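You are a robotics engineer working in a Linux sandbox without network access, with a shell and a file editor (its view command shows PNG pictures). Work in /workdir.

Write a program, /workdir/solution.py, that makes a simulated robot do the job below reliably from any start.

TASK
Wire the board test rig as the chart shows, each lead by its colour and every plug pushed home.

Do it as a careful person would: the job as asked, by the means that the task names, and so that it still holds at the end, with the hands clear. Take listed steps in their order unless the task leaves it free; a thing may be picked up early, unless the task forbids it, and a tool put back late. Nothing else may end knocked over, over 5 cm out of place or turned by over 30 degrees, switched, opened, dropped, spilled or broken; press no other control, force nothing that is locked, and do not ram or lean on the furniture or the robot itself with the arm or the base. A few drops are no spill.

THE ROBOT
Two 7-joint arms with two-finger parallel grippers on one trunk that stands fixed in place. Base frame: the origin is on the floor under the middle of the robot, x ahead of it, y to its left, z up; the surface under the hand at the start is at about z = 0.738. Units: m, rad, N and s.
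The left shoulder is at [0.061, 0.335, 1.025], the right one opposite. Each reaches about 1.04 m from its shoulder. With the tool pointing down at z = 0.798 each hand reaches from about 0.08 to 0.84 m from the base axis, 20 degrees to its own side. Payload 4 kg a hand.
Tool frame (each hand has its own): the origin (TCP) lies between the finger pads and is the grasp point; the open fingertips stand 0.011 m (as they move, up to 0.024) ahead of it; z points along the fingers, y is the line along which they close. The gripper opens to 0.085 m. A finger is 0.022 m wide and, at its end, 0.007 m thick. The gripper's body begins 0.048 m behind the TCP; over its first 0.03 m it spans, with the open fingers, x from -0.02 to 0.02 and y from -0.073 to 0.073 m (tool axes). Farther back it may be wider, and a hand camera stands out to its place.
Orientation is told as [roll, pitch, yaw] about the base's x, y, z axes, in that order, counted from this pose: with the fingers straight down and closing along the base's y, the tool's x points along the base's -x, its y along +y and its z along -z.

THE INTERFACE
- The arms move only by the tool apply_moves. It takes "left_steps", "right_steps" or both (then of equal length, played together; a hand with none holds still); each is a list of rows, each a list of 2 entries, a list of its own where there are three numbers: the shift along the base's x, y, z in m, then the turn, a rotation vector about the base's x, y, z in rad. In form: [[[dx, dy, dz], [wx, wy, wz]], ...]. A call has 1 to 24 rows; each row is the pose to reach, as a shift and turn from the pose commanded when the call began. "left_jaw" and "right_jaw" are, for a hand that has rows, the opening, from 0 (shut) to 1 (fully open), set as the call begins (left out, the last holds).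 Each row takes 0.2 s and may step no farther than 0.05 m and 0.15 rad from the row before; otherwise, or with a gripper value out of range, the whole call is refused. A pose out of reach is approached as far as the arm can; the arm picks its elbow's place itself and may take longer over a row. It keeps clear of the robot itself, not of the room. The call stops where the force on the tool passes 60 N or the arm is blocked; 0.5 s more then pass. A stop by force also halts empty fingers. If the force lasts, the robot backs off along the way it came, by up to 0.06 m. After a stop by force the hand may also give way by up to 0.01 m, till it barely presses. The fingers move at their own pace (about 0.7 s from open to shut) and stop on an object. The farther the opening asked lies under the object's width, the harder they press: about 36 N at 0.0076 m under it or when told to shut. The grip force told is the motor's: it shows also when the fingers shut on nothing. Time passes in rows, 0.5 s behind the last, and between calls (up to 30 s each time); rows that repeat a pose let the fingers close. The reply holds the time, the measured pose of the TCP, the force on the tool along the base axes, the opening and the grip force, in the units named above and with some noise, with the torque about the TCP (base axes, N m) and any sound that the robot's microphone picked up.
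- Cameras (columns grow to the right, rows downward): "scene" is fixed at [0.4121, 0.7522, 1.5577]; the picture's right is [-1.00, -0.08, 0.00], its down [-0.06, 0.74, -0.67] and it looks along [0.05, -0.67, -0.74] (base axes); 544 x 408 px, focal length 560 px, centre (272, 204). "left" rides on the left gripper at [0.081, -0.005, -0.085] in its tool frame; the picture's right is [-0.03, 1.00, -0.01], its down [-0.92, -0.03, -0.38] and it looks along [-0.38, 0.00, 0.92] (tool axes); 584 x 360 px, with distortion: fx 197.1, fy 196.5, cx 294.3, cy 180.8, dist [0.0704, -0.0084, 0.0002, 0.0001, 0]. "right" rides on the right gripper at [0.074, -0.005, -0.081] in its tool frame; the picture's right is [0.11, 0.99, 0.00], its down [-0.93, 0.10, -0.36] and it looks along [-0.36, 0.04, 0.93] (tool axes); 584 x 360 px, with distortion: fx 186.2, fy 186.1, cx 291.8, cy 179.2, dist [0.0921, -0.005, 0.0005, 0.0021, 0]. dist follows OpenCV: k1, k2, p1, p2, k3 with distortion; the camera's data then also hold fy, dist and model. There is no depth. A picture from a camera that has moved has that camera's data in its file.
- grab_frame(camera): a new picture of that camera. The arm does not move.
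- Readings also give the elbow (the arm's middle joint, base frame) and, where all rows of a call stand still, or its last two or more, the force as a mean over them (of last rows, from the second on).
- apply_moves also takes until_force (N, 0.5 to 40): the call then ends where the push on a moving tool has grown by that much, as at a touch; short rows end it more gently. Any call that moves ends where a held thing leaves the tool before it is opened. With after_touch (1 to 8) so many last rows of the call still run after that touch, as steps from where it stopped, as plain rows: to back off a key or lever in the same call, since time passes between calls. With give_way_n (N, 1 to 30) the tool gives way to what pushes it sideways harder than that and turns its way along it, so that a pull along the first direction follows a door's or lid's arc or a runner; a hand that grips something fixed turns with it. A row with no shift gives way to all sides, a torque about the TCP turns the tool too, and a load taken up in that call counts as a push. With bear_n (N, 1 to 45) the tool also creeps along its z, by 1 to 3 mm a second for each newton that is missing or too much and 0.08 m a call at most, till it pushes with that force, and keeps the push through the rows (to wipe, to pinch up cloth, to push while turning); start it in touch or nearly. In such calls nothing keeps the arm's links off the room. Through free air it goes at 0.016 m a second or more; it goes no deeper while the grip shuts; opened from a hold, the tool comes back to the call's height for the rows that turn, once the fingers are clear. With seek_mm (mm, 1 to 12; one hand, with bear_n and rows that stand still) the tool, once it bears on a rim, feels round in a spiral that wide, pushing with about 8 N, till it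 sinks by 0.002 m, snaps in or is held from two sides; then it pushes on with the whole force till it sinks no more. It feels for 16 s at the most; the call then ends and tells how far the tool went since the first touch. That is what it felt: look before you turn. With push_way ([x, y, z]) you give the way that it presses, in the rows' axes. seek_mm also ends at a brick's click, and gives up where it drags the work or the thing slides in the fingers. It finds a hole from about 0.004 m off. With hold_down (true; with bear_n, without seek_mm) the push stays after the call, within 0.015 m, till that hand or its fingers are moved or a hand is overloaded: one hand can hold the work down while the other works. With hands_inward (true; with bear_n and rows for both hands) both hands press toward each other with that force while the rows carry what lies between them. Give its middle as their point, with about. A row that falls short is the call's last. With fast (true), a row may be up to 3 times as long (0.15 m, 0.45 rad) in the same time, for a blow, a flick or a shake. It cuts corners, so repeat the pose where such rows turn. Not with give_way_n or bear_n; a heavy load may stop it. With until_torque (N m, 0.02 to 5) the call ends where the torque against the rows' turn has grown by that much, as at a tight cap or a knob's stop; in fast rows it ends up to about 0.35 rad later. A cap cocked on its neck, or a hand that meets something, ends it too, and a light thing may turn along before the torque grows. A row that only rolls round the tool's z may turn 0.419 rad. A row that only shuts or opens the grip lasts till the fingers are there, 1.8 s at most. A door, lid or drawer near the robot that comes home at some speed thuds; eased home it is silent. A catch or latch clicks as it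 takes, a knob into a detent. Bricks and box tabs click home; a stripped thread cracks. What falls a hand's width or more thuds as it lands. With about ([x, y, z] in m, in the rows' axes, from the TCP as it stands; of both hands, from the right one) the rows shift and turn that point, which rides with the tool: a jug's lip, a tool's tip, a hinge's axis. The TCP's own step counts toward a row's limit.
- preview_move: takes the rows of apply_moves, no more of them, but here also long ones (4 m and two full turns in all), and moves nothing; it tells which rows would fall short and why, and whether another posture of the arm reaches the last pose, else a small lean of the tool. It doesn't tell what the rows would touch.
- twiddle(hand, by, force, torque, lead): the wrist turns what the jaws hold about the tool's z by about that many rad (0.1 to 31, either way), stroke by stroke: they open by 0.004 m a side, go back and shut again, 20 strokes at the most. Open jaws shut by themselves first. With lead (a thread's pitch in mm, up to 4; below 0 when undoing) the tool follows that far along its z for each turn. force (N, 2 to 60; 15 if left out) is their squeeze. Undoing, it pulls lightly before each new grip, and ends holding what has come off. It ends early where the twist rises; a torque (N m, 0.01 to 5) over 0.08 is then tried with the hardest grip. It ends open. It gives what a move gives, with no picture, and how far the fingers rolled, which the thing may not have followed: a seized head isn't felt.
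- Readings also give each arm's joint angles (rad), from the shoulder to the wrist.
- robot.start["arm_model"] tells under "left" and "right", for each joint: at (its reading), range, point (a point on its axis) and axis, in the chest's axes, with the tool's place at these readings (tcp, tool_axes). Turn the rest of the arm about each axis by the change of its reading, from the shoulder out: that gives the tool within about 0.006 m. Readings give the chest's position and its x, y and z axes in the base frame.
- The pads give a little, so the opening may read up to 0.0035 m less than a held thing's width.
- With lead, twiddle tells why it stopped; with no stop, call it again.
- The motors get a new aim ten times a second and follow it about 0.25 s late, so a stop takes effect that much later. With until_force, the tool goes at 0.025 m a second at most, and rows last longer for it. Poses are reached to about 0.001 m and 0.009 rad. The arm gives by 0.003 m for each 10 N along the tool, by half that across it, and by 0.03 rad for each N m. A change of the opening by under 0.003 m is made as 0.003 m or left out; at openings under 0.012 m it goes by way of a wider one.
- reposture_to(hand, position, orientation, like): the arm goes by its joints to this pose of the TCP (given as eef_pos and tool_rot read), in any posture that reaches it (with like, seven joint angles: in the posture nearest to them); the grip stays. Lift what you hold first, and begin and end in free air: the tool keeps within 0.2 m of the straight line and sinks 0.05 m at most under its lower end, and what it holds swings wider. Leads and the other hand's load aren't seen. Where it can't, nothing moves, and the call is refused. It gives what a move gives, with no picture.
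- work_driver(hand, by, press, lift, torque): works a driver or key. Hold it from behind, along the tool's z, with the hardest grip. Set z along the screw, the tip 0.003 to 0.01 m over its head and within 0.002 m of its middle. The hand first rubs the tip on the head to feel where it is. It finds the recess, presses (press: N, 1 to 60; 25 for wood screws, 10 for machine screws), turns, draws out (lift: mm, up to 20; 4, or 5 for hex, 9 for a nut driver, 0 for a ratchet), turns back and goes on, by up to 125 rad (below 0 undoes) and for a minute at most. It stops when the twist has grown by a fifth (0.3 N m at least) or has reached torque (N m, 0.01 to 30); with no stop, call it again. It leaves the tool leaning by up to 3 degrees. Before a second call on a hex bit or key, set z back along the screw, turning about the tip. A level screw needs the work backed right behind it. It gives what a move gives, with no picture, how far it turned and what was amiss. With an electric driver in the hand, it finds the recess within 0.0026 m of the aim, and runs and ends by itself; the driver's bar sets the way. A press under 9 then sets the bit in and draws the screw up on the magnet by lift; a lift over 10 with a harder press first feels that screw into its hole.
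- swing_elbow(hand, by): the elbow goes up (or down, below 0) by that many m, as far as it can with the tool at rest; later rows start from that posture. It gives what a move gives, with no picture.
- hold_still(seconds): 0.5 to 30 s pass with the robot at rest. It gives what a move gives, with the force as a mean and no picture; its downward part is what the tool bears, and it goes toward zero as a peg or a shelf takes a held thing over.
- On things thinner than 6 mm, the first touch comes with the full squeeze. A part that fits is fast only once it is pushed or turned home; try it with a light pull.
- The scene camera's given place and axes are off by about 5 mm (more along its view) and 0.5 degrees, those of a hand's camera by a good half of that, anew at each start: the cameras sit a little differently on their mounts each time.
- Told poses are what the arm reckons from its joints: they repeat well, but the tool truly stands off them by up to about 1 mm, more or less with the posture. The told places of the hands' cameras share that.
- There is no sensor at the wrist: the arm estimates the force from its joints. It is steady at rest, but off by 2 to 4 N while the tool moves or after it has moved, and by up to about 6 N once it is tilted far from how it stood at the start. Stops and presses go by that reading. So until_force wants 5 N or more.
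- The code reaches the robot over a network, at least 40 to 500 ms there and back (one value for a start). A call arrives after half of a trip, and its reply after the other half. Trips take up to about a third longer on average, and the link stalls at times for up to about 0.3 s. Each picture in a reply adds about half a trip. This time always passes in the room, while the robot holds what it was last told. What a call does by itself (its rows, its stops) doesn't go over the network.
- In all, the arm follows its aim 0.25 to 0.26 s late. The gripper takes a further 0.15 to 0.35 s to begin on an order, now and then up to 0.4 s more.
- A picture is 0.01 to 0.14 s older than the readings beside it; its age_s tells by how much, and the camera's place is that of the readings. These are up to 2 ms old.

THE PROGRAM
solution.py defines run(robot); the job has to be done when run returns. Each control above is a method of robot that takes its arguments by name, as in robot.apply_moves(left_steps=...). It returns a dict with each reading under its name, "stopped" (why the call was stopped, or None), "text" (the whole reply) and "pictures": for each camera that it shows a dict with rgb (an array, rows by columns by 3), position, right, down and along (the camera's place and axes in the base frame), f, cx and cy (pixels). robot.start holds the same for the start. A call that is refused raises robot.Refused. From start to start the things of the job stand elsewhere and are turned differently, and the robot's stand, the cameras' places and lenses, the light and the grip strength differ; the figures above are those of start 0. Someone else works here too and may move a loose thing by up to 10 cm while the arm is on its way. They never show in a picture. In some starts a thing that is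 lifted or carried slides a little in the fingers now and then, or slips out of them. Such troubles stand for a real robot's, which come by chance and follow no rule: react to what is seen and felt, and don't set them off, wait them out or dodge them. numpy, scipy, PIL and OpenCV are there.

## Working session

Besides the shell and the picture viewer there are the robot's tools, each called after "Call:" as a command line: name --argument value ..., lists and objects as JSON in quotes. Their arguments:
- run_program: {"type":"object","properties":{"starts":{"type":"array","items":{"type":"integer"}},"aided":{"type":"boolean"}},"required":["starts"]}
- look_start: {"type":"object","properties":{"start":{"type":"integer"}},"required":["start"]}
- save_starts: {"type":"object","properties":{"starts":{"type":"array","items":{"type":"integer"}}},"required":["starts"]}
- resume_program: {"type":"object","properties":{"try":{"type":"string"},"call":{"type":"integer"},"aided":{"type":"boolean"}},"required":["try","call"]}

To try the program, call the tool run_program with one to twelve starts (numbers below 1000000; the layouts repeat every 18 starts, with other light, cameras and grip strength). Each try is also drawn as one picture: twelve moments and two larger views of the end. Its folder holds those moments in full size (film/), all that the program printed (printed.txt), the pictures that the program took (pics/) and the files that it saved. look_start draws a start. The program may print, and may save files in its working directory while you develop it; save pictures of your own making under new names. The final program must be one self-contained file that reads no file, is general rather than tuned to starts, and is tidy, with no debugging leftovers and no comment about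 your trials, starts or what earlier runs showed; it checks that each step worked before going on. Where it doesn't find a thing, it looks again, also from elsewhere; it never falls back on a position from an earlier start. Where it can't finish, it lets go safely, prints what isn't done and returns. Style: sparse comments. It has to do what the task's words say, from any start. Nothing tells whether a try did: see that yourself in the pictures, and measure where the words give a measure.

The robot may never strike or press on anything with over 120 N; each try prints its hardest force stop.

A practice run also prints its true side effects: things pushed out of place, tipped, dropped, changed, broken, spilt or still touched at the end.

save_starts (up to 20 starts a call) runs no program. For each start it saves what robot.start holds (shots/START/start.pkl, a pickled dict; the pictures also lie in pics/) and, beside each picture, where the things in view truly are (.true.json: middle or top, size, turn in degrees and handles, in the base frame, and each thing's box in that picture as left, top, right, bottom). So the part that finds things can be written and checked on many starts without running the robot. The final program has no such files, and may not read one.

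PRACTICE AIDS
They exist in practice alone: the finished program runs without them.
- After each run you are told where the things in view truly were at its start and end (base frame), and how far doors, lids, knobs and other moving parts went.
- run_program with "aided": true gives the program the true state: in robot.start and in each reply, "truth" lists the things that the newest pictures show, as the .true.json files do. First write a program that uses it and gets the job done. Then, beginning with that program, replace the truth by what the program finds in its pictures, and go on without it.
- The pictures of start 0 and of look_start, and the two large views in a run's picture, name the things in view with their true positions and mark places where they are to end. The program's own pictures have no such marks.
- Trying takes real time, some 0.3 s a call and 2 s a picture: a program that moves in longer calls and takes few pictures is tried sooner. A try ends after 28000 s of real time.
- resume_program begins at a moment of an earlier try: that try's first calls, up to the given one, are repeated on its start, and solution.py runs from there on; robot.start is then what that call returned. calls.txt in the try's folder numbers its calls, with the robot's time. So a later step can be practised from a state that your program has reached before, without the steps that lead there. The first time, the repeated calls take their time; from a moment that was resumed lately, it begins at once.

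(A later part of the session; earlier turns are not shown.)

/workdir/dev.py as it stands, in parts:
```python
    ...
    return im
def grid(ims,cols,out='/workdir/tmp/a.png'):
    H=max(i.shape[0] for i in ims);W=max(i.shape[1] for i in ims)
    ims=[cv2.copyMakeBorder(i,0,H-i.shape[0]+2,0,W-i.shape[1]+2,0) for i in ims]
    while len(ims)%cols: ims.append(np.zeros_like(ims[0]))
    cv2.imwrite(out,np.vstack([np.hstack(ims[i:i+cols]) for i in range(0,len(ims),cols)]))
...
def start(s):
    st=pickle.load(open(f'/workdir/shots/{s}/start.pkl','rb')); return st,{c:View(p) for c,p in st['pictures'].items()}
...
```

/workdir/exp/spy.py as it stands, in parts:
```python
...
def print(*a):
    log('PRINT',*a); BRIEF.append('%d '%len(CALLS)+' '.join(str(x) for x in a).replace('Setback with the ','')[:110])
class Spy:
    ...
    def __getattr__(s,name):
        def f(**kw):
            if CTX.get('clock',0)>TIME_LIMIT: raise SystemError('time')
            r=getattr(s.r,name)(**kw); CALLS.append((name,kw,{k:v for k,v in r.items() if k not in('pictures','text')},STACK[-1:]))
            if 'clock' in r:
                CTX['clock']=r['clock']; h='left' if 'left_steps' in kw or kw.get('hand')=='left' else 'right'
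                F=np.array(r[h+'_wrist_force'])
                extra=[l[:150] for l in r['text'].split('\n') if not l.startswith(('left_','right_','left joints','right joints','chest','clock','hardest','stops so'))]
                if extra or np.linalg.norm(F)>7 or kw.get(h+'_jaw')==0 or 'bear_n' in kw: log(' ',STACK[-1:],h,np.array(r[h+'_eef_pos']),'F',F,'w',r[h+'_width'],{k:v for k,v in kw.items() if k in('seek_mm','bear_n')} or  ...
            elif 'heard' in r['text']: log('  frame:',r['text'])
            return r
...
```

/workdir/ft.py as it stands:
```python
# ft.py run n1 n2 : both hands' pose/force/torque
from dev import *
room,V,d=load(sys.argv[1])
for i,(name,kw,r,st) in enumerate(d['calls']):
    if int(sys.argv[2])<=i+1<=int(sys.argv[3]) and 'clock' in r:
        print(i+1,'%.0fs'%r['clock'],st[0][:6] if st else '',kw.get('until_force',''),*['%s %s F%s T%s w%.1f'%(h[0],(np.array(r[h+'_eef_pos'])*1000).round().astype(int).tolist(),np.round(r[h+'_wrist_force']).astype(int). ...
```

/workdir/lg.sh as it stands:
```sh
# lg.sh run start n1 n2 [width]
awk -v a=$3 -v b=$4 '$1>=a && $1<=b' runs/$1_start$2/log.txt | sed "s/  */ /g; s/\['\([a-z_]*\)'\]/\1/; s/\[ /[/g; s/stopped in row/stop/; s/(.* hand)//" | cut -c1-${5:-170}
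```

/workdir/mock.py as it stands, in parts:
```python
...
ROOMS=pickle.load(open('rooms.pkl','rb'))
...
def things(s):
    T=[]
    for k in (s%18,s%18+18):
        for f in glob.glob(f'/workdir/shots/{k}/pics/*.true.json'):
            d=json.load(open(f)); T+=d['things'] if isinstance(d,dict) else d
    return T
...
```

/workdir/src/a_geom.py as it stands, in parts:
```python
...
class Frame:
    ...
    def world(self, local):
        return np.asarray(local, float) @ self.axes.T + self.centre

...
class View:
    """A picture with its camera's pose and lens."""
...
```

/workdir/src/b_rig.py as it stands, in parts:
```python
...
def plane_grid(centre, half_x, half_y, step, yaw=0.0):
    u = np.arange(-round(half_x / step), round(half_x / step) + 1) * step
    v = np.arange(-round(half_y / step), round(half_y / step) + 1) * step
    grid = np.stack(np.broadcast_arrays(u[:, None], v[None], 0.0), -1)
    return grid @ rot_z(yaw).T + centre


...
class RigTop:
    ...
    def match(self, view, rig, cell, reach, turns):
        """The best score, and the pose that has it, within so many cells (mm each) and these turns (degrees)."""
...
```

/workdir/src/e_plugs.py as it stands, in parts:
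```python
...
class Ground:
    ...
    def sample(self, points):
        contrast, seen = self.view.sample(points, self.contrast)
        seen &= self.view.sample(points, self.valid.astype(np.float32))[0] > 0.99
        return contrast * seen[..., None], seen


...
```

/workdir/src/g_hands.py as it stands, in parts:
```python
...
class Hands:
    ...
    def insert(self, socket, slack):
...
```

```bash
cd /workdir && cat > tmp/cl.py <<'E'
import sys; sys.path.insert(0,'/workdir')
from mock import *
ims=[]
for k in range(18):
    rig,bench=ROOMS[k]; s=start(k)[0]; v=View(s['pictures']['scene'])
    g=plane_grid(bench.world([0.39,0.62,0]),0.42,0.66,0.005,bench.yaw)
    rgb,seen=v.sample(g); im=(rgb*seen[...,None]).astype(np.uint8)[::-1,::-1].copy()
    cv2.putText(im,str(k),(3,14),0,0.5,(255,0,0),1); ims.append(im)
M=np.vstack([np.hstack(ims[i:i+5]+[ims[0]*0]*(5-len(ims[i:i+5]))) for i in range(0,18,5)])
cv2.imwrite('tmp/a.png',M[...,::-1]); print(M.shape)
E
python3 tmp/cl.py
```

```text
(676, 1325, 3)
```

View /workdir/tmp/a.png

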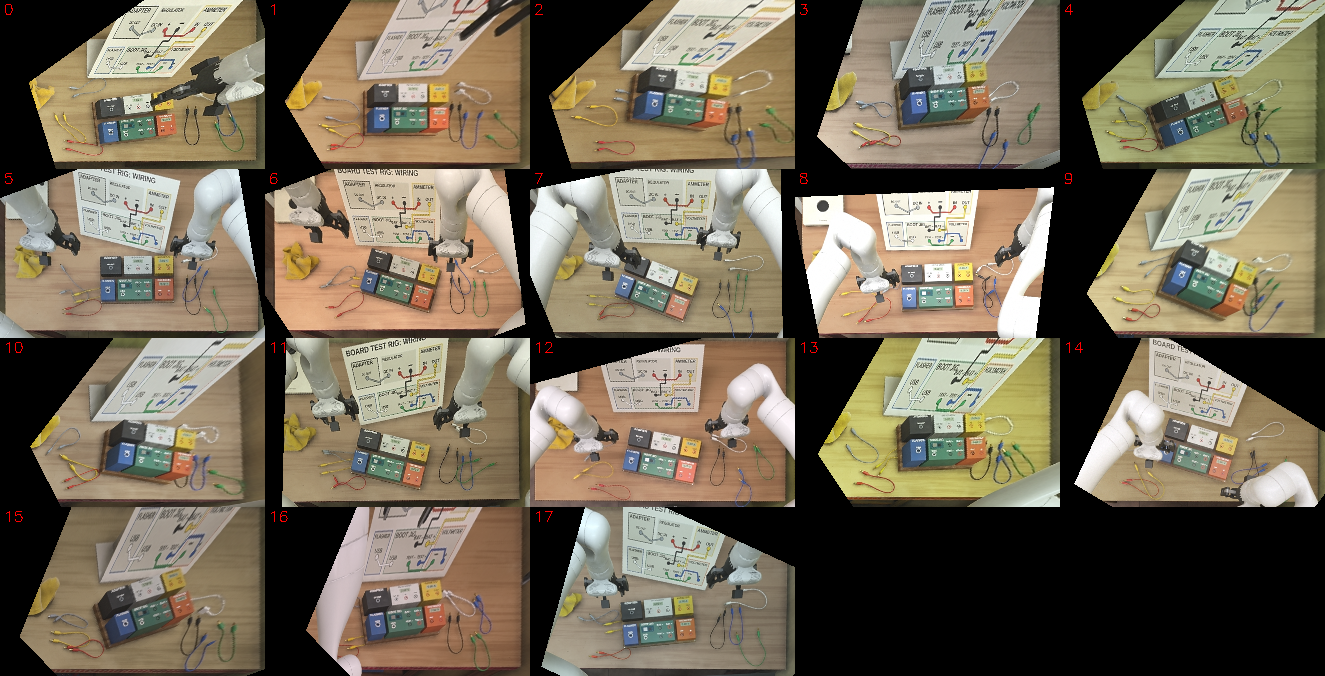

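```bash
cd /workdir && python3 ev.py '038*'; bash lg.sh 038 77 262 285 260; echo ...; bash lg.sh 038 77 398 445 160
```

```text
038_start72: 44:free_lead*2 312:rig[-2.7  0.5] 1.0 340:rigNone None*3 

038_start73: 74:whie/NOSEAT@push_home 178:drag*4 285:unplug 290:pop 302:whie/RELAY@leave_plug 421:rigNone None*2 467:drag 

038_start74: 100:whie/NOSEAT@push_home 123:whie/badhold@hand_over 309:drag*2 419:free_lead 446:rigNone None 472:rig[-3.5  2.3] 1.0 

038_start77: 74:whie/NOSEAT@push_home 212:gren/NOSEAT@push_home 276:whie/DROP@insert 408:whie/noway@pick*2 456:rigNone None 461:reach@leave_plug 482:rigNone None 500:free_lead 526:rigNone None 552:rig[-1.2  1.7] 1.0 573:free_lead 576:rigNone None*2 

038_start81: 342:rigNone None 387:free_lead 403:step_rig 405:rig[-4.3  8.9] 3.0 417:grey/foot@step_rig 423:rig[12.5 -4. ] -3.5 433:free_lead 449:step_rig 451:rig[-6.5  9.6] 4.0 463:grey/foot@step_rig 469:rig[12.7 -5.2] -4.0 479:free_lead 495:step_rig 497:rig[-5.7  8.8] 3.0 509:grey/foot@step_rig 515:rig[13.9 -5.2] -3.5 525:free_lead 541:step_rig 543:rig[-6.7 10.1] 3.5 555:grey/foot@step_rig 561:rig[13.9 -6.4] -4.0 571:free_lead 587:step_rig 589:rig[-5.9  9.6] 3.5 601:grey/foot@step_rig 607:rig[13.4 -3.8] -3.0 617:free_lead 633:step_rig 635:rig[-5.7  9.3] 3.0 643:BLOCKED@step_rig 647:grey/foot@step_rig 653:rig[12.3 -1.9] -2.5 663:free_lead 679:step_rig 681:rig[-5.1  9. ] 3.5 689:BLOCKED@step_rig 693:grey/foot@step_rig 699:rig[12.2  0.5] -2.5 710:free_lead 726:step_rig 728:rig[-5.4  7.2] 2.5 740:grey/foot@step_rig 746:rig[14.6 -1.9] -3.0 751:grey/NOTDONE@clear_hands 

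038_start83: 114:free_lead 254:rig[-3.7  2. ] 1.0 377:rigNone None*2 424:drag 439:free_lead 467:rigNone None*2 

038_start84: 321:drag 365:whie/NOSEAT@push_home 430:rigNone None 456:drag 

038_start85: 101:blue/badhold@pull 245:rigNone None 291:free_lead 317:rig[-3.3  1.1] 1.0 435:rigNone None*2 

263 698s pick left [0.4595 0.4714 0.7634] F [0.3 0.1 0.3] w 0.0072 
263 698s pull [0.4595 0.4711 0.7932 2.1834 0. 0. ] [0.4595 0.4711 0.8232 2.1834 0. 0. ] [0.4722 0.4344 0.9404 3.0264 -0.1333 0. ] [0.4975 0.3611 1.1748 4.7124 -0.4 0. ]
264 715s hand_over JIG USB [0.0169 0.0363 0.035 ]
269 731s hand_over right [0.4934 0.0557 1.2173] F [-3.3 -3.1 -0.2] w 0.0116 
272 738s lay_out 
273 742s lay_out right [0.5531 0.3747 1.1937] F [-5.8 -4.9 -0.8] w 0.0116 
274 744s insert JIG USB [0.0169 0.0363 0.035 ]
275 746s insert right [0.4592 0.198 0.9036] F [-2.3 -2.7 -0.4] w 0.0116 stop 10 : the held thing left the tool; the commanded pose is now the measured one
276 746s PRINT Setback with the white lead: the right hand didn't get there: stop 10 : the held thing left the tool; the commanded pose is now the measured one.
276 746s lay_aside
276 746s put_down 0.4
281 758s clear_hands
...
401 1073s begin_lead
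401 1073s look_around 
405 1079s take_plug 
405 1079s close_view right white/wide8 [0.5014 -0.2739 0.7468] hd-1 s0.77 
407 1094s pick right white/slim12 [0.4955 -0.2732 0.7421] hd178 s0.75 0.026 
408 1094s PRINT Setback with the white lead: the right arm finds no clear way on.
408 1094s clear_hands
414 1104s check_rig
416 1108s rig [2.6 -0.6] 0.0 {'DC OUT': 0.92, 'DC IN': 0.92, 'REGULATOR +': 0.27, 'REGULATOR -': 0.45, 'AMMETER IN': 0.23, 'AMMETER OUT': 0.84, 'FLASHER USB': 0
416 1108s begin_lead
416 1108s look_around 
420 1116s take_plug 
420 1116s close_view right white/wide16 [0.5406 -0.266 0.7431] hd130 s0.79 
423 1138s close_view right white/wide8 [0.5012 -0.2742 0.7468] hd-1 s0.77 
425 1143s pick right white/slim12 [0.4954 -0.273 0.7421] hd178 s0.75 0.026 
426 1143s PRINT Setback with the white lead: the right arm finds no clear way on.
426 1143s clear_hands
432 1153s check_rig
434 1157s rig [2.5 -0.4] 0.0 {'DC OUT': 0.91, 'DC IN': 0.93, 'REGULATOR +': 0.27, 'REGULATOR -': 0.43, 'AMMETER IN': 0.21, 'AMMETER OUT': 0.84, 'FLASHER USB': 0
434 1157s begin_lead
434 1157s look_around 
438 1166s take_plug 
438 1166s close_view left grey/barrel10 [0.5332 0.4328 0.7438] hd39 s0.89 
440 1182s pick left grey/barrel10 [0.5327 0.4308 0.7438] hd39 s0.92 0.024 
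443 1186s pick left [0.5448 0.4402 0.7638] F [0.4 0.1 0.9] w 0.0101 
443 1186s pull [0.5448 0.4405 0.7932 3.8155 0. 0. ] [0.5448 0.4405 0.8232 3.8155 0. 0. ] [0.5291 0.4141 0.9407 4.1144 -0.1333 0. ] [0.4975 0.3614 1.1757 4.7124 
444 1204s hand_over DC OUT [0.0033 0.0399 0.035 ]
```

```bash
cd /workdir && for a in "74 75 101" "77 50 75" "84 340 366"; do set -- $a; echo == $1; bash lg.sh 038 $1 $2 $3 190 | grep -v "push_home \[" ; done; cat to.py | head -30
```

```text
== 74
78 217s hand_over right [0.5628 0.1343 1.012 ] F [-1.3 -2.7 1. ] w 0.012 
81 224s insert JIG USB [-0.0773 0.0204 0.11 ]
83 227s rig [-0.1 0.8] 0.0 
85 247s push_home right [0.5126 0.1214 0.8334] F [-3.2 -0.4 7.8] w 0.012 {'bear_n': 28, 'seek_mm': 1.5} the right tool went since the first touch: [0.0, 0.0, -0.0009]
90 273s push_home right [0.5136 0.1207 0.8334] F [-5.7 2.6 7.4] w 0.012 {'bear_n': 34, 'seek_mm': 2.5} the right tool went since the first touch: [0.0007, 0.0, -0.0012]
95 299s push_home right [0.5181 0.1188 0.8322] F [-4.1 5.1 11.7] w 0.012 {'bear_n': 40, 'seek_mm': 4} the right tool went since the first touch: [0.0049, -0.002, -0.0019]
97 302s push_home right [0.52 0.1199 0.8296] F [-5.3 -3. 31.4] w 0.012 {'bear_n': 45}
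98 303s push_home right [0.5198 0.1195 0.8301] F [2.2 4.3 8.1] w 0.012 
100 305s PRINT Setback with the white lead: the plug didn't go into JIG USB.
100 305s lay_aside
101 307s put_down 0.17
== 77
50 131s lay_out 
52 137s insert JIG USB [0.0169 0.0363 0.035 ]
55 144s rig [-1. 1.7] 0.0 
57 163s push_home left [0.4264 0.1184 0.8267] F [-1.5 -1.9 9. ] w 0.012 {'bear_n': 28, 'seek_mm': 1.5} the left tool went since the first touch: [0.0, 0.0001, -0.001]
59 165s push_home left [0.429 0.1189 0.8226] F [-2.9 3.5 35.1] w 0.012 {'bear_n': 45}
60 166s push_home left [0.4289 0.119 0.8228] F [7.9 -1.9 -0.4] w 0.012 
64 182s push_home left [0.4319 0.1196 0.8236] F [-0.5 0.1 0.4] w 0.012 {'bear_n': 34, 'seek_mm': 2.5} the left tool went since the first touch: [0.0053, 0.0013, -0.0022] stop 4 : it sank and
65 183s push_home left [0.4342 0.12 0.8208] F [-2.6 4.5 38.8] w 0.012 {'bear_n': 45}
66 184s push_home left [0.4341 0.1202 0.8213] F [8. -4.6 -0.4] w 0.012 
70 210s push_home left [0.4351 0.1187 0.8209] F [-0.7 0.6 3.5] w 0.012 {'bear_n': 40, 'seek_mm': 4} the left tool went since the first touch: [0.0084, 0.0, -0.0027] stop 4 : it sank and bear
71 212s push_home left [0.4375 0.1187 0.8165] F [-1.9 2.3 36.8] w 0.012 {'bear_n': 45}
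74 214s PRINT Setback with the white lead: the plug didn't go into JIG USB.
74 214s lay_aside
74 214s put_down 0.4
== 84
342 964s hand_over left [0.5317 0.0516 1.2179] F [-1.8 1.1 -0.1] w 0.012 
345 972s lay_out 
347 979s insert JIG USB [0.0075 0.0393 0.035 ]
349 984s rig [-0. -0.3] 0.0 
351 1004s push_home left [0.418 0.0949 0.8295] F [0.3 0.5 6.6] w 0.012 {'bear_n': 28, 'seek_mm': 1.5} the left tool went since the first touch: [-0.0002, 0.0, -0.0009]
356 1030s push_home left [0.4184 0.0939 0.8293] F [-0.2 4.2 7.9] w 0.012 {'bear_n': 34, 'seek_mm': 2.5} the left tool went since the first touch: [0.0002, -0.0002, -0.0011]
361 1057s push_home left [0.4225 0.0941 0.8277] F [-1.5 0.1 5.8] w 0.012 {'bear_n': 40, 'seek_mm': 4} the left tool went since the first touch: [0.0048, 0.0005, -0.0025]
362 1059s push_home left [0.4253 0.0923 0.8236] F [-1. 3.1 39.5] w 0.012 {'bear_n': 45}
363 1060s push_home left [0.4256 0.0927 0.8239] F [8.4 -6.1 -1.8] w 0.012 
365 1062s PRINT Setback with the white lead: the plug didn't go into JIG USB.
365 1062s lay_aside
365 1062s put_down 0.4
# offsets at snap in the hand's axes
import sys,glob,re,collections,numpy as np
np.set_printoptions(precision=1,suppress=True,linewidth=200)
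S=collections.defaultdict(list); T=collections.Counter()
for r in sorted(glob.glob('runs/'+sys.argv[1]+'/log.txt')):
    L=open(r).read().split('\n'); sock=None
    for i,l in enumerate(L):
        m=re.match(r'\d+ \d+s +insert (.*?) \[',l)
        if m: sock=m[1]; k=0
        m=re.match(r'\d+ \d+s +push_home \[(.*?)\]',l)
        if m:
            k+=1; home=np.array(m[1].split(),float); x=re.search(r"\] (\w+) \[(.*?)\] F \[(.*?)\]",L[i+1]); e=(np.array(x[2].split(),float)-home[:3])*1000+np.array(x[3].split(),float)*[.2,.2,0]
            c,s=np.cos(home[3]),np.sin(home[3]); t=[-(c*e[0]+s*e[1]),-s*e[0]+c*e[1],e[2]]
            kind=sock if 'USB' in sock else 'barrel' if 'DC' in sock else 'banana'; ok=any('snap' in y for y in L[i+1:i+5] if 'push_home\']' in y)
            T[kind,k,ok]+=1
            if ok: S[kind,x[1]].append(t)
            if k>1 or not ok: print(r[14:16],l.split()[0],kind[:4],x[1][0],k,np.array(t),'+'*ok,end='; ')
print()
for k,v in sorted(S.items()): print(k,len(v),np.mean(v,0),np.std(v,0))
print(sorted(T.items()))
```

```bash
cd /workdir && python3 to.py '03[78]_*'; cat ih.py
```

```text
58 468 barr r 1 [ 3.2 -0.9  2.6] ; 58 475 barr r 2 [-0.4  0.6 -4.9] +; 61 126 JIG  r 2 [-0.  -0.6  5.3] +; 65 60 JIG  l 2 [-1.2  0.4  4.1] +; 66 473 FLAS l 2 [ 3.4 -0.4 -0.4] +; 68 83 JIG  r 1 [ 0.6 -0.3  5.3] ; 68 90 JIG  r 2 [-0.3 -0.3  4.2] +; 73 55 FLAS l 1 [-0.7 -1.4 -0.7] ; 73 61 FLAS l 2 [-2.4  0.2 -8.3] ; 73 68 FLAS l 3 [-0.8 -3.5 -8. ] ; 74 84 JIG  r 1 [-0.7 -0.6  5.9] ; 74 89 JIG  r 2 [-0.2 -0.5  5.9] ; 74 94 JIG  r 3 [4.6 0.9 4.7] ; 74 159 JIG  r 2 [ 2.8 -0.4  0. ] +; 77 56 JIG  l 1 [-0.1 -0.8  3.7] ; 77 63 JIG  l 2 [-6.  -0.   0.6] ; 77 69 JIG  l 3 [-9.  -1.3 -2.1] ; 77 194 bana l 1 [-2.3  2.8 -6.6] ; 77 200 bana l 2 [  5.6  -4.2 -10.5] ; 77 207 bana l 3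 [  4.8  -4.6 -10.8] ; 83 320 bana l 2 [-2.1 -0.4 -7.8] +; 84 350 JIG  l 1 [ 0.1 -0.6  5.7] ; 84 355 JIG  l 2 [ 0.5 -0.4  5.5] ; 84 360 JIG  l 3 [ 4.3 -1.   3.9] ; 
('FLASHER USB', 'left') 11 [ 0.4 -0.  -0.1] [1.2 0.5 4.4]
('FLASHER USB', 'right') 8 [0.1 0.2 2.3] [0.5 0.4 4.5]
('JIG USB', 'left') 7 [-0.3 -0.   4.1] [0.7 0.4 1.2]
('JIG USB', 'right') 12 [ 0.3 -0.2  3.5] [0.9 0.3 2.5]
('banana', 'left') 126 [-0.3  0.1 -0.1] [0.8 0.5 1.4]
('banana', 'right') 41 [ 0.1 -0.  -0.1] [0.9 0.4 2.2]
('barrel', 'left') 1 [ 0.7 -0.2  5. ] [0. 0. 0.]
('barrel', 'right') 27 [-0.4 -0.1 -1.3] [0.9 0.4 1.7]
[(('FLASHER USB', 1, False), 1), (('FLASHER USB', 1, True), 18), (('FLASHER USB', 2, False), 1), (('FLASHER USB', 2, True), 1), (('FLASHER USB', 3, False), 1), (('JIG USB', 1, False), 4), (('JIG USB', 1, True), 15), (('JIG USB', 2, False), 3), (('JIG USB', 2, True), 4), (('JIG USB', 3, False), 3), (('banana', 1, False), 1), (('banana', 1, True), 166), (('banana', 2, False), 1), (('banana', 2, True), 1), (('banana', 3, False), 1), (('barrel', 1, False), 1), (('barrel', 1, True), 27), (('barrel', 2, True), 1)]
# ih.py run cols half scale start:n,n.. : zoom on the held plug in own camera's pictures at or before call n
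from dev import *
ims=[]; n,s=int(sys.argv[3]),int(sys.argv[4])
for a in sys.argv[5:]:
    st,ns=a.split(':'); room,V,d=load(sys.argv[1]+'_start'+st)
    for m in ns.split(','):
        tag='hov_at' if m[0]=='h' else 'insert'
        v=[v for v in V if v.n<=int(m.lstrip('h')) and v.tag==tag][-1]
        h,k,nose,lean=v.hold[:4]; k=Kind(*k); p,R=v.poses[h]; ax=np.array([-np.sin(lean),0,np.cos(lean)])
        pts=v.project(np.array([p+R@(nose+t*ax) for t in (-k.body,0,k.pin)])); c=pts[1].round().astype(int)
        im=cv2.resize(cv2.getRectSubPix(v.rgb,(2*n+1,2*n+1),(float(c[0]),float(c[1])))[...,::-1],None,fx=s,fy=s,interpolation=cv2.INTER_CUBIC)
        im=(255*(im/255.)**0.7).astype(np.uint8)
        for q in pts: cv2.circle(im,tuple(((q-c+n+.5)*s).astype(int)),2,(255,0,255),-1)
        im=im[::-1,::-1].copy(); cv2.putText(im,'%s %d %s'%(st,v.n,v.colour),(2,10),0,0.4,(0,255,255)); ims.append(im)
grid(ims,int(sys.argv[2]))
```

```bash
cd /workdir && grep -h "insert JIG" runs/038_start*/log.txt | head -20; for s in 72 73 74 77 81 83 84 85; do echo -n "$s: "; grep "insert JIG" runs/038_start$s/log.txt | cut -d' ' -f1 | tr '\n' ' '; done
```

```text
70 191s  insert JIG USB [0.0265 0.03   0.035 ]
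326 850s  insert JIG USB [-0.0744  0.0294  0.11  ]
81 224s  insert JIG USB [-0.0773  0.0204  0.11  ]
151 428s  insert JIG USB [-0.0773  0.0204  0.11  ]
52 137s  insert JIG USB [0.0169 0.0363 0.035 ]
274 744s  insert JIG USB [0.0169 0.0363 0.035 ]
628 1653s  insert JIG USB [ 0.0797 -0.0073  0.11  ]
52 144s  insert JIG USB [0.0248 0.0314 0.035 ]
59 169s  insert JIG USB [0.0306 0.0257 0.035 ]
347 979s  insert JIG USB [0.0075 0.0393 0.035 ]
428 1241s  insert JIG USB [-0.0677  0.0426  0.11  ]
53 157s  insert JIG USB [0.0212 0.0339 0.035 ]
72: 70 73: 326 74: 81 151 77: 52 274 628 81: 52 83: 59 84: 347 428 85: 53 
```

```bash
cd /workdir && python3 ih.py 038 6 26 4 74:84 77:56 84:350 74:155 72:73 73:329 77:632 81:55 83:62 84:432 85:56 && python3 ft.py 038_start84 348 364
```

```text
348 984s insert  l [418, 95, 861] F[0, 1, 1] T[-0.2, -0.1, 0.1] w12.0 r [620, -481, 1010] F[0, -2, -1] T[-0.1, -0.0, 0.1] w30.0 
350 987s insert  l [418, 95, 835] F[0, 0, 1] T[-0.2, -0.1, 0.1] w12.0 r [620, -480, 1010] F[0, -2, -1] T[-0.1, -0.0, 0.1] w30.0 
351 1004s push_h  l [418, 95, 830] F[0, 0, 7] T[-0.1, 0.1, 0.1] w12.0 r [620, -480, 1010] F[0, -2, 0] T[-0.1, 0.0, 0.1] w30.0 
352 1005s push_h  l [418, 95, 830] F[2, -1, 0] T[-0.2, -0.0, 0.0] w12.0 r [621, -480, 1010] F[0, -2, 0] T[-0.1, 0.0, 0.1] w30.0 
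353 1007s insert  l [417, 96, 843] F[0, 0, 0] T[-0.1, 0.0, -0.0] w12.0 r [620, -480, 1010] F[0, -2, 0] T[-0.0, 0.0, 0.1] w30.0 
354 1008s insert  l [418, 95, 835] F[0, 0, 1] T[-0.1, -0.1, -0.0] w12.0 r [620, -480, 1010] F[0, -2, 0] T[-0.0, 0.1, 0.1] w30.0 
355 1013s insert  l [418, 95, 833] F[-1, 0, 0] T[-0.1, -0.1, -0.1] w12.0 r [621, -480, 1010] F[0, -2, 0] T[-0.1, -0.0, 0.0] w30.0 
356 1030s push_h  l [418, 94, 829] F[0, 4, 8] T[-0.0, 0.0, -0.0] w12.0 r [620, -480, 1010] F[0, -2, 0] T[-0.1, 0.0, 0.1] w30.0 
357 1031s push_h  l [418, 94, 829] F[2, 3, 1] T[-0.0, -0.2, -0.1] w12.0 r [621, -480, 1010] F[0, -1, -1] T[-0.1, -0.0, 0.1] w30.0 
358 1034s insert  l [418, 94, 844] F[0, 0, 0] T[0.0, 0.1, 0.0] w12.0 r [620, -480, 1010] F[0, -1, -1] T[-0.1, -0.0, 0.1] w30.0 
359 1035s insert  l [418, 94, 834] F[0, 1, 0] T[-0.2, 0.1, -0.0] w12.0 r [621, -480, 1010] F[0, -2, -1] T[-0.0, -0.0, 0.1] w30.0 
360 1040s insert  l [417, 94, 833] F[1, 0, 0] T[-0.1, 0.2, -0.0] w12.0 r [621, -480, 1010] F[0, -2, -1] T[-0.0, 0.0, 0.1] w30.0 
361 1057s push_h  l [422, 94, 828] F[-2, 0, 6] T[-0.1, -0.1, 0.0] w12.0 r [620, -480, 1010] F[0, -2, -1] T[0.0, 0.0, 0.1] w30.0 
362 1059s push_h  l [425, 92, 824] F[-1, 3, 40] T[0.1, 0.1, 0.1] w12.0 r [620, -480, 1010] F[0, -2, -1] T[-0.0, 0.1, 0.0] w30.0 
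363 1060s push_h  l [426, 93, 824] F[8, -6, -2] T[-0.4, -0.5, 0.1] w12.0 r [621, -480, 1009] F[0, -2, 0] T[-0.0, 0.0, 0.0] w30.0 
364 1062s insert  l [421, 96, 845] F[0, 0, 0] T[-0.2, 0.0, 0.1] w12.0 r [621, -480, 1010] F[-1, -2, 0] T[-0.0, -0.1, 0.0] w30.0 
```

View /workdir/tmp/a.png

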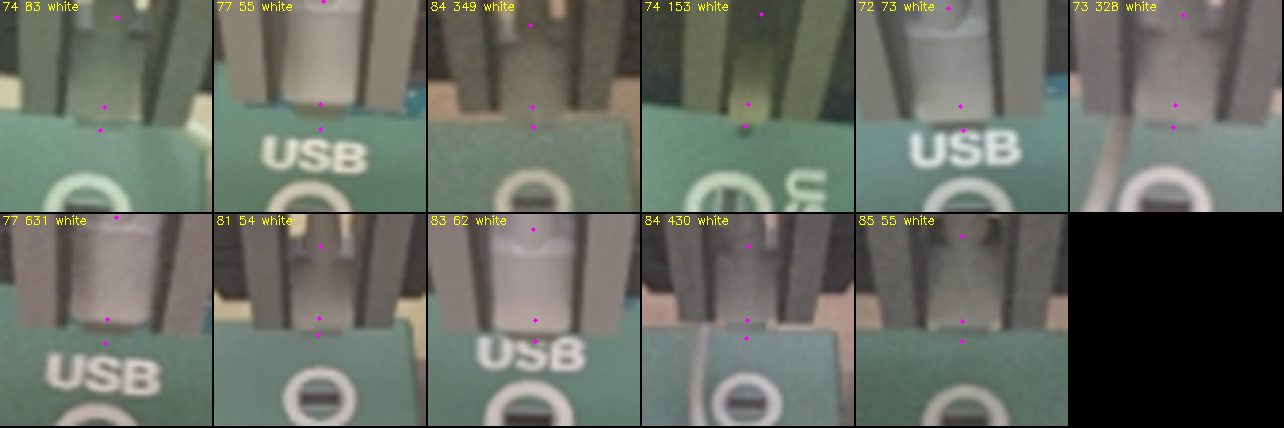

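```bash
cd /workdir && cat exp/res.py exp/e8.py; cat build.sh; sed -n 50,58p runs/038_start77/calls.txt | cut -c1-150; python3 ft.py 038_start77 40 57; python3 ft.py 038_start74 72 85
```

```text
# resume harness: rebuilds Body/Room from a spy.pkl
import pickle
def resumed(robot,run,n):
    d=pickle.load(open(f'/workdir/runs/{run}/spy.pkl','rb')); k=int(run.split('start')[1])
    st=pickle.load(open(f'/workdir/shots/{k%18}/start.pkl','rb')); b=Body(robot,st); b.state=robot.start; b.mounts=d['mounts']; V=[]
    for x in d['views']:
        v=object.__new__(View); v.__dict__.update(x); v.rgb=cv2.imdecode(x['rgb'],1); V.append(v)
    for h in HANDS:
        b.aims[h][3]=GIVING_YAW[h]; b.resync(h); v=[v for v in V if v.camera==h][-1]; b.eyes[h]=(v.pos-v.tool[0])@v.tool[1]
    rig=Rig(*[v for v in V if v.tag!='survey' and v.rig][0].rig)
    cl=[corrected(v,d['mounts'][v.camera]) for v in V if v.tag=='survey' and v.camera!='scene'][:-1]
    cl=[v for v in cl if len(find_rings(v,rig,0.004))>=4 and v.width<0.03]
    last=[v for v in V if v.n>=n][0]
    room=b.room=Room(Rig(*last.rig),Frame(*d['room'][1]),Frame(*d['room'][2])); room.filled=dict(last.filled); b.heard='snap'*len(room.filled)
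    room.pale,room.rig_top=pale_tint(cl,rig),RigTop(cl,rig)
    return b
def free_lead(self, grip):
    body, hold, rig, back = self.body, self.hold, self.room.rig, (raised(grip, 0.04), raised(grip, 0.013))
    local, helper = rig.local(grip[:3]), other(hold.hand)
    def P(t,h=helper): print(t,(body.pose(h)[0]*1000).round(0),np.round(angles_of(body.pose(h)[1],0),2),body.force(h),body.state[h+'_wrist_torque'],body.width(h),(body.state['stopped'] or '')[15:50])
    edge, outward = rig.world(np.clip(local, *BOARD_BOX)), rig.axes[:, 1] * SIDES[hold.hand]
    outs = [aim_at(edge + 0.27 * (np.cos(slope) * rot_z(turn) @ outward + np.sin(slope) * UP), hold.nose, grip[3], pitch)
            for slope, turn, pitch in product((0.5, 0.9), (0, -0.5, 0.5), (0.4, 0))]
    costs, lifts = self.lifts(hold, grip, None, [(0.05 * i, [back[0], out]) for i, out in enumerate(outs)])
    body.travel(hold.hand, *back, step=0.015)
    with self.rig_held(helper, SIDES[hold.hand]) as gripped:
        lift = lifts[body.choose(hold.hand, [lift[:4] for lift in lifts], np.array(costs))]
        start=body.aims[helper]; P('grip %s %s'%(gripped,local.round(3)))
        for t in (0,0.05,0.1,0.15):
            body.move(helper, start+[*(0.003*outward[:2]),0.022,0,0,-t*rot_z(start[3])[:,0]@rig.axes[:,1]],step=0.005); P(t)
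        body.look('scene')
        came = self.pull(FIRM_PULL, *lift[:4]); P(came); P('',hold.hand); body.look('scene')
        body.move(helper,start,step=0.005); P('down')
Hands.free_lead=free_lead
def run(robot):
    b=resumed(robot,*(('038_start81',380) if robot.start['clock']<1050 else ('037_start70',439)))
    j=Job(b,{c:['DC OUT','DC IN'] for c in ORDER}); print(j.fetch(['grey'])); b.look('scene')
#!/bin/bash
# build.sh file... : concatenates into solution.py
python3 - "$@" <<'P'
import sys,re
parts=[]
for f in sys.argv[1:]:
    t=open(f).read()
    t=re.sub(r'^from [a-z]_\w+ import \*\n','',t,flags=re.M).strip('\n')
    parts.append(t)
open('/workdir/solution.py','w').write('\n\n\n'.join(parts)+'\n')
P
python3 -m py_compile /workdir/solution.py
50 131.2 s apply_moves
51 134.9 s apply_moves
52 136.8 s apply_moves
53 140.3 s apply_moves
54 143.6 s apply_moves
55 143.7 s grab_frame
56 145.8 s apply_moves
57 163.2 s apply_moves
58 163.9 s apply_moves
40 94s pick  l [513, 339, 973] F[0, 0, 0] T[-0.1, 0.1, -0.1] w20.3 r [668, -131, 763] F[-2, -3, 1] T[0.6, -0.2, 0.1] w7.2 
41 104s pull 7 l [513, 339, 973] F[0, 0, 0] T[-0.2, 0.1, 0.0] w20.3 r [582, -185, 992] F[0, 3, 0] T[-0.4, 0.0, 0.1] w7.2 
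42 114s pull 7 l [513, 339, 973] F[0, 0, 0] T[-0.2, 0.0, 0.0] w20.3 r [488, -243, 1176] F[-2, -2, -3] T[0.5, -0.3, 0.0] w7.2 
43 116s hand_o  l [513, 339, 973] F[-1, -1, 0] T[-0.0, 0.0, -0.1] w20.3 r [593, 42, 1189] F[-4, -4, -3] T[0.5, -0.3, -0.5] w7.2 
44 121s hand_o  l [608, 132, 1290] F[1, 0, 0] T[-0.0, 0.0, 0.1] w44.5 r [593, 42, 1189] F[-5, -4, -3] T[0.7, -0.2, -0.4] w7.2 
45 124s hand_o  l [575, 66, 1217] F[0, 0, 0] T[-0.3, -0.0, 0.1] w44.5 r [593, 43, 1189] F[-5, -4, -2] T[0.6, -0.2, -0.4] w7.2 
47 125s hand_o  l [575, 67, 1217] F[0, 1, 0] T[-0.2, 0.0, 0.3] w12.0 r [593, 42, 1189] F[-5, -6, -3] T[0.8, -0.2, -0.5] w7.2 
48 126s hand_o  l [575, 66, 1217] F[0, 0, 0] T[-0.3, -0.2, 0.2] w12.0 r [593, 43, 1189] F[-3, -4, -2] T[0.6, -0.2, -0.2] w30.0 
49 128s hand_o  l [575, 66, 1217] F[0, -1, 0] T[-0.2, -0.1, 0.2] w12.0 r [589, -57, 1194] F[-6, -2, -3] T[0.8, -0.2, -0.6] w30.0 
50 131s hand_o  l [575, 66, 1217] F[1, -1, 0] T[-0.2, 0.1, 0.0] w12.0 r [500, -400, 1010] F[-2, 1, 1] T[-0.1, -0.5, 0.1] w30.0 
51 135s lay_ou  l [569, 340, 1161] F[1, -1, 0] T[0.1, 0.3, 0.1] w12.0 r [500, -400, 1009] F[-2, 1, 3] T[-0.4, -0.4, 0.2] w30.0 
52 137s lay_ou  l [543, 285, 981] F[0, 1, 0] T[-0.2, 0.0, -0.0] w12.0 r [500, -400, 1009] F[-2, 1, 3] T[-0.2, -0.3, 0.2] w30.0 
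53 140s insert  l [488, 206, 910] F[0, 0, 0] T[-0.0, 0.1, -0.0] w12.0 r [500, -400, 1009] F[-2, 1, 3] T[-0.3, -0.3, 0.1] w30.0 
54 144s insert  l [426, 117, 860] F[0, 0, 2] T[0.1, -0.0, 0.1] w12.0 r [500, -400, 1009] F[-2, 2, 3] T[-0.4, -0.5, 0.2] w30.0 
56 146s insert  l [427, 119, 834] F[0, -1, 1] T[-0.0, -0.1, 0.0] w12.0 r [500, -400, 1009] F[-2, 2, 2] T[-0.4, -0.4, 0.2] w30.0 
57 163s push_h  l [426, 118, 827] F[-2, -2, 9] T[0.1, 0.0, 0.1] w12.0 r [500, -400, 1009] F[-1, 2, 2] T[-0.3, -0.3, 0.1] w30.0 
72 202s pick  l [657, 412, 767] F[0, 0, -1] T[-0.1, -0.2, 0.1] w6.9 r [620, -400, 1013] F[-1, -1, 2] T[-0.2, -0.1, -0.1] w29.7 
73 205s pick  l [607, 333, 969] F[0, -1, -1] T[-0.1, 0.1, -0.2] w6.9 r [620, -400, 1013] F[0, -1, 2] T[-0.1, -0.1, -0.2] w29.7 
74 208s hand_o  l [581, 159, 984] F[2, 0, -1] T[-0.2, -0.0, -0.7] w6.9 r [620, -400, 1013] F[0, -1, 1] T[0.0, -0.0, -0.2] w29.7 
75 213s hand_o  l [581, 159, 984] F[2, 1, 0] T[-0.1, -0.1, -0.7] w6.9 r [596, 69, 1085] F[-1, -1, 1] T[-0.2, -0.2, 0.0] w43.5 
76 215s hand_o  l [581, 159, 984] F[2, 1, 0] T[-0.1, -0.1, -0.8] w6.9 r [563, 135, 1011] F[-1, -1, 1] T[-0.2, -0.1, 0.2] w43.5 
78 217s hand_o  l [581, 159, 984] F[2, 2, 0] T[-0.1, -0.1, -0.8] w6.9 r [563, 134, 1012] F[-1, -3, 1] T[-0.3, -0.0, 0.2] w12.0 
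79 219s hand_o  l [581, 158, 984] F[2, 0, 0] T[-0.2, -0.1, -0.7] w30.0 r [563, 135, 1012] F[-1, -1, 1] T[-0.3, -0.0, 0.2] w12.0 
80 221s hand_o  l [577, 258, 990] F[2, 0, -2] T[-0.4, -0.1, -0.8] w30.0 r [563, 135, 1012] F[-1, -1, 2] T[-0.3, -0.0, 0.1] w12.0 
81 224s hand_o  l [380, 560, 1014] F[1, 0, -1] T[-0.2, 0.3, -0.2] w30.0 r [563, 135, 1012] F[-1, 0, 2] T[-0.3, 0.1, 0.1] w12.0 
82 227s insert  l [380, 560, 1014] F[2, 0, -1] T[-0.3, 0.3, -0.2] w30.0 r [514, 121, 865] F[-2, -1, 1] T[0.1, -0.4, -0.1] w12.0 
84 229s insert  l [380, 560, 1014] F[2, 0, -1] T[-0.3, 0.3, -0.2] w30.0 r [513, 120, 838] F[-1, -1, 2] T[0.1, -0.3, 0.0] w12.0 
85 247s push_h  l [380, 560, 1014] F[1, 0, -1] T[-0.3, 0.2, -0.2] w30.0 r [513, 121, 833] F[-3, 0, 8] T[0.0, 0.0, -0.1] w12.0 
```

```bash
cd /workdir && cat > tmp/sl.py <<'E'
import glob,re
for r in sorted(glob.glob('runs/03[78]_*/log.txt')):
    L=open(r).read().split('\n'); pk=w1=w2=None
    for i,l in enumerate(L):
        m=re.match(r'\d+ \d+s +pick (\w+) (\S+) \[.*?\] hd(\S+) s(\S+)',l)
        if m: pk=m.groups()
        m=re.search(r"\['pick'\].* w ([\d.]+)",l)
        if m: w1=m[1]
        m=re.search(r"\['hand_over'\].* w ([\d.]+)",l)
        if m: w2=m[1]
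        if re.match(r'\d+ \d+s +insert JIG',l):
            out=[]
            for y in L[i+1:i+30]:
                if 'leave_plug' in y or 'PRINT' in y: break
                if 'bear_n' in y:
                    t=re.search(r'touch: (\[.*?\])',y); out.append(('S' if 'seek' in y else 'F')+('+' if 'snap' in y else '')+(str([round(1000*v,1) for v in eval(t[1])]).replace(' ','') if t else ''))
            print(r[14:16],l.split()[0],pk[0][0],pk[1][6:],pk[3],w1,w2,*out)
E
python3 tmp/sl.py
```

```text
58 243 l slim12 0.92 0.012 0.0071 S+[0.1,0.1,-5.1]
61 118 l slim12 0.91 0.0119 0.0072 S[0.1,-0.1,-1.0] S[0.5,0.5,-1.7] F+
62 377 r slim6 0.86 0.0068 0.012 S[0.1,0.0,-1.2] F+
65 52 r slim6 0.91 0.0067 0.0119 S[-0.3,-0.2,0.0] S[-0.1,0.6,-1.8] F+
66 499 l slim12 0.89 0.012 0.0068 S[-0.2,-0.1,-1.6] F+
68 80 l slim12 0.88 0.0136 0.0072 S[-0.1,-0.1,0.0] F S[-0.2,-0.1,-1.3] F
70 77 l slim12 0.87 0.0119 0.0073 S[0.0,-0.2,-0.8] F+
71 90 l slim12 0.92 0.0121 0.007 S[-0.2,-0.3,-0.6] F+
72 70 r slim6 0.91 0.0067 0.012 S[-0.1,-0.3,-0.7] F+
73 326 l slim6 0.92 0.0072 0.012 S[0.1,0.0,-1.1] F+
74 81 l slim6 0.92 0.0069 0.012 S[0.0,0.0,-0.9] S[0.7,0.0,-1.2] S[4.9,-2.0,-1.9] F
74 151 l slim12 0.88 0.012 0.0072 S[0.2,0.0,-0.1] S+[0.4,-3.9,-6.4]
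77 52 r slim6 0.89 0.0072 0.012 S[0.0,0.1,-1.0] F S[5.3,1.3,-2.2] F S[8.4,0.0,-2.7] F
77 274 l slim6 0.89 0.0072 0.0116
77 628 l slim6 0.88 0.0068 0.012 S[0.1,-0.1,-1.0] F+
81 52 r slim6 0.90 0.0068 0.012 S[0.2,-0.3,-1.2] F+
83 59 r slim6 0.92 0.0068 0.012 S[-0.1,0.0,-0.8] F+
84 347 r slim6 0.90 0.0069 0.012 S[-0.2,0.0,-0.9] S[0.2,-0.2,-1.1] S[4.8,0.5,-2.5] F
84 428 l slim6 0.88 0.0071 0.012 S[-0.2,-0.1,-0.7] F+
85 53 r slim6 0.89 0.0067 0.03 S[0.0,0.0,-1.4] F+
```

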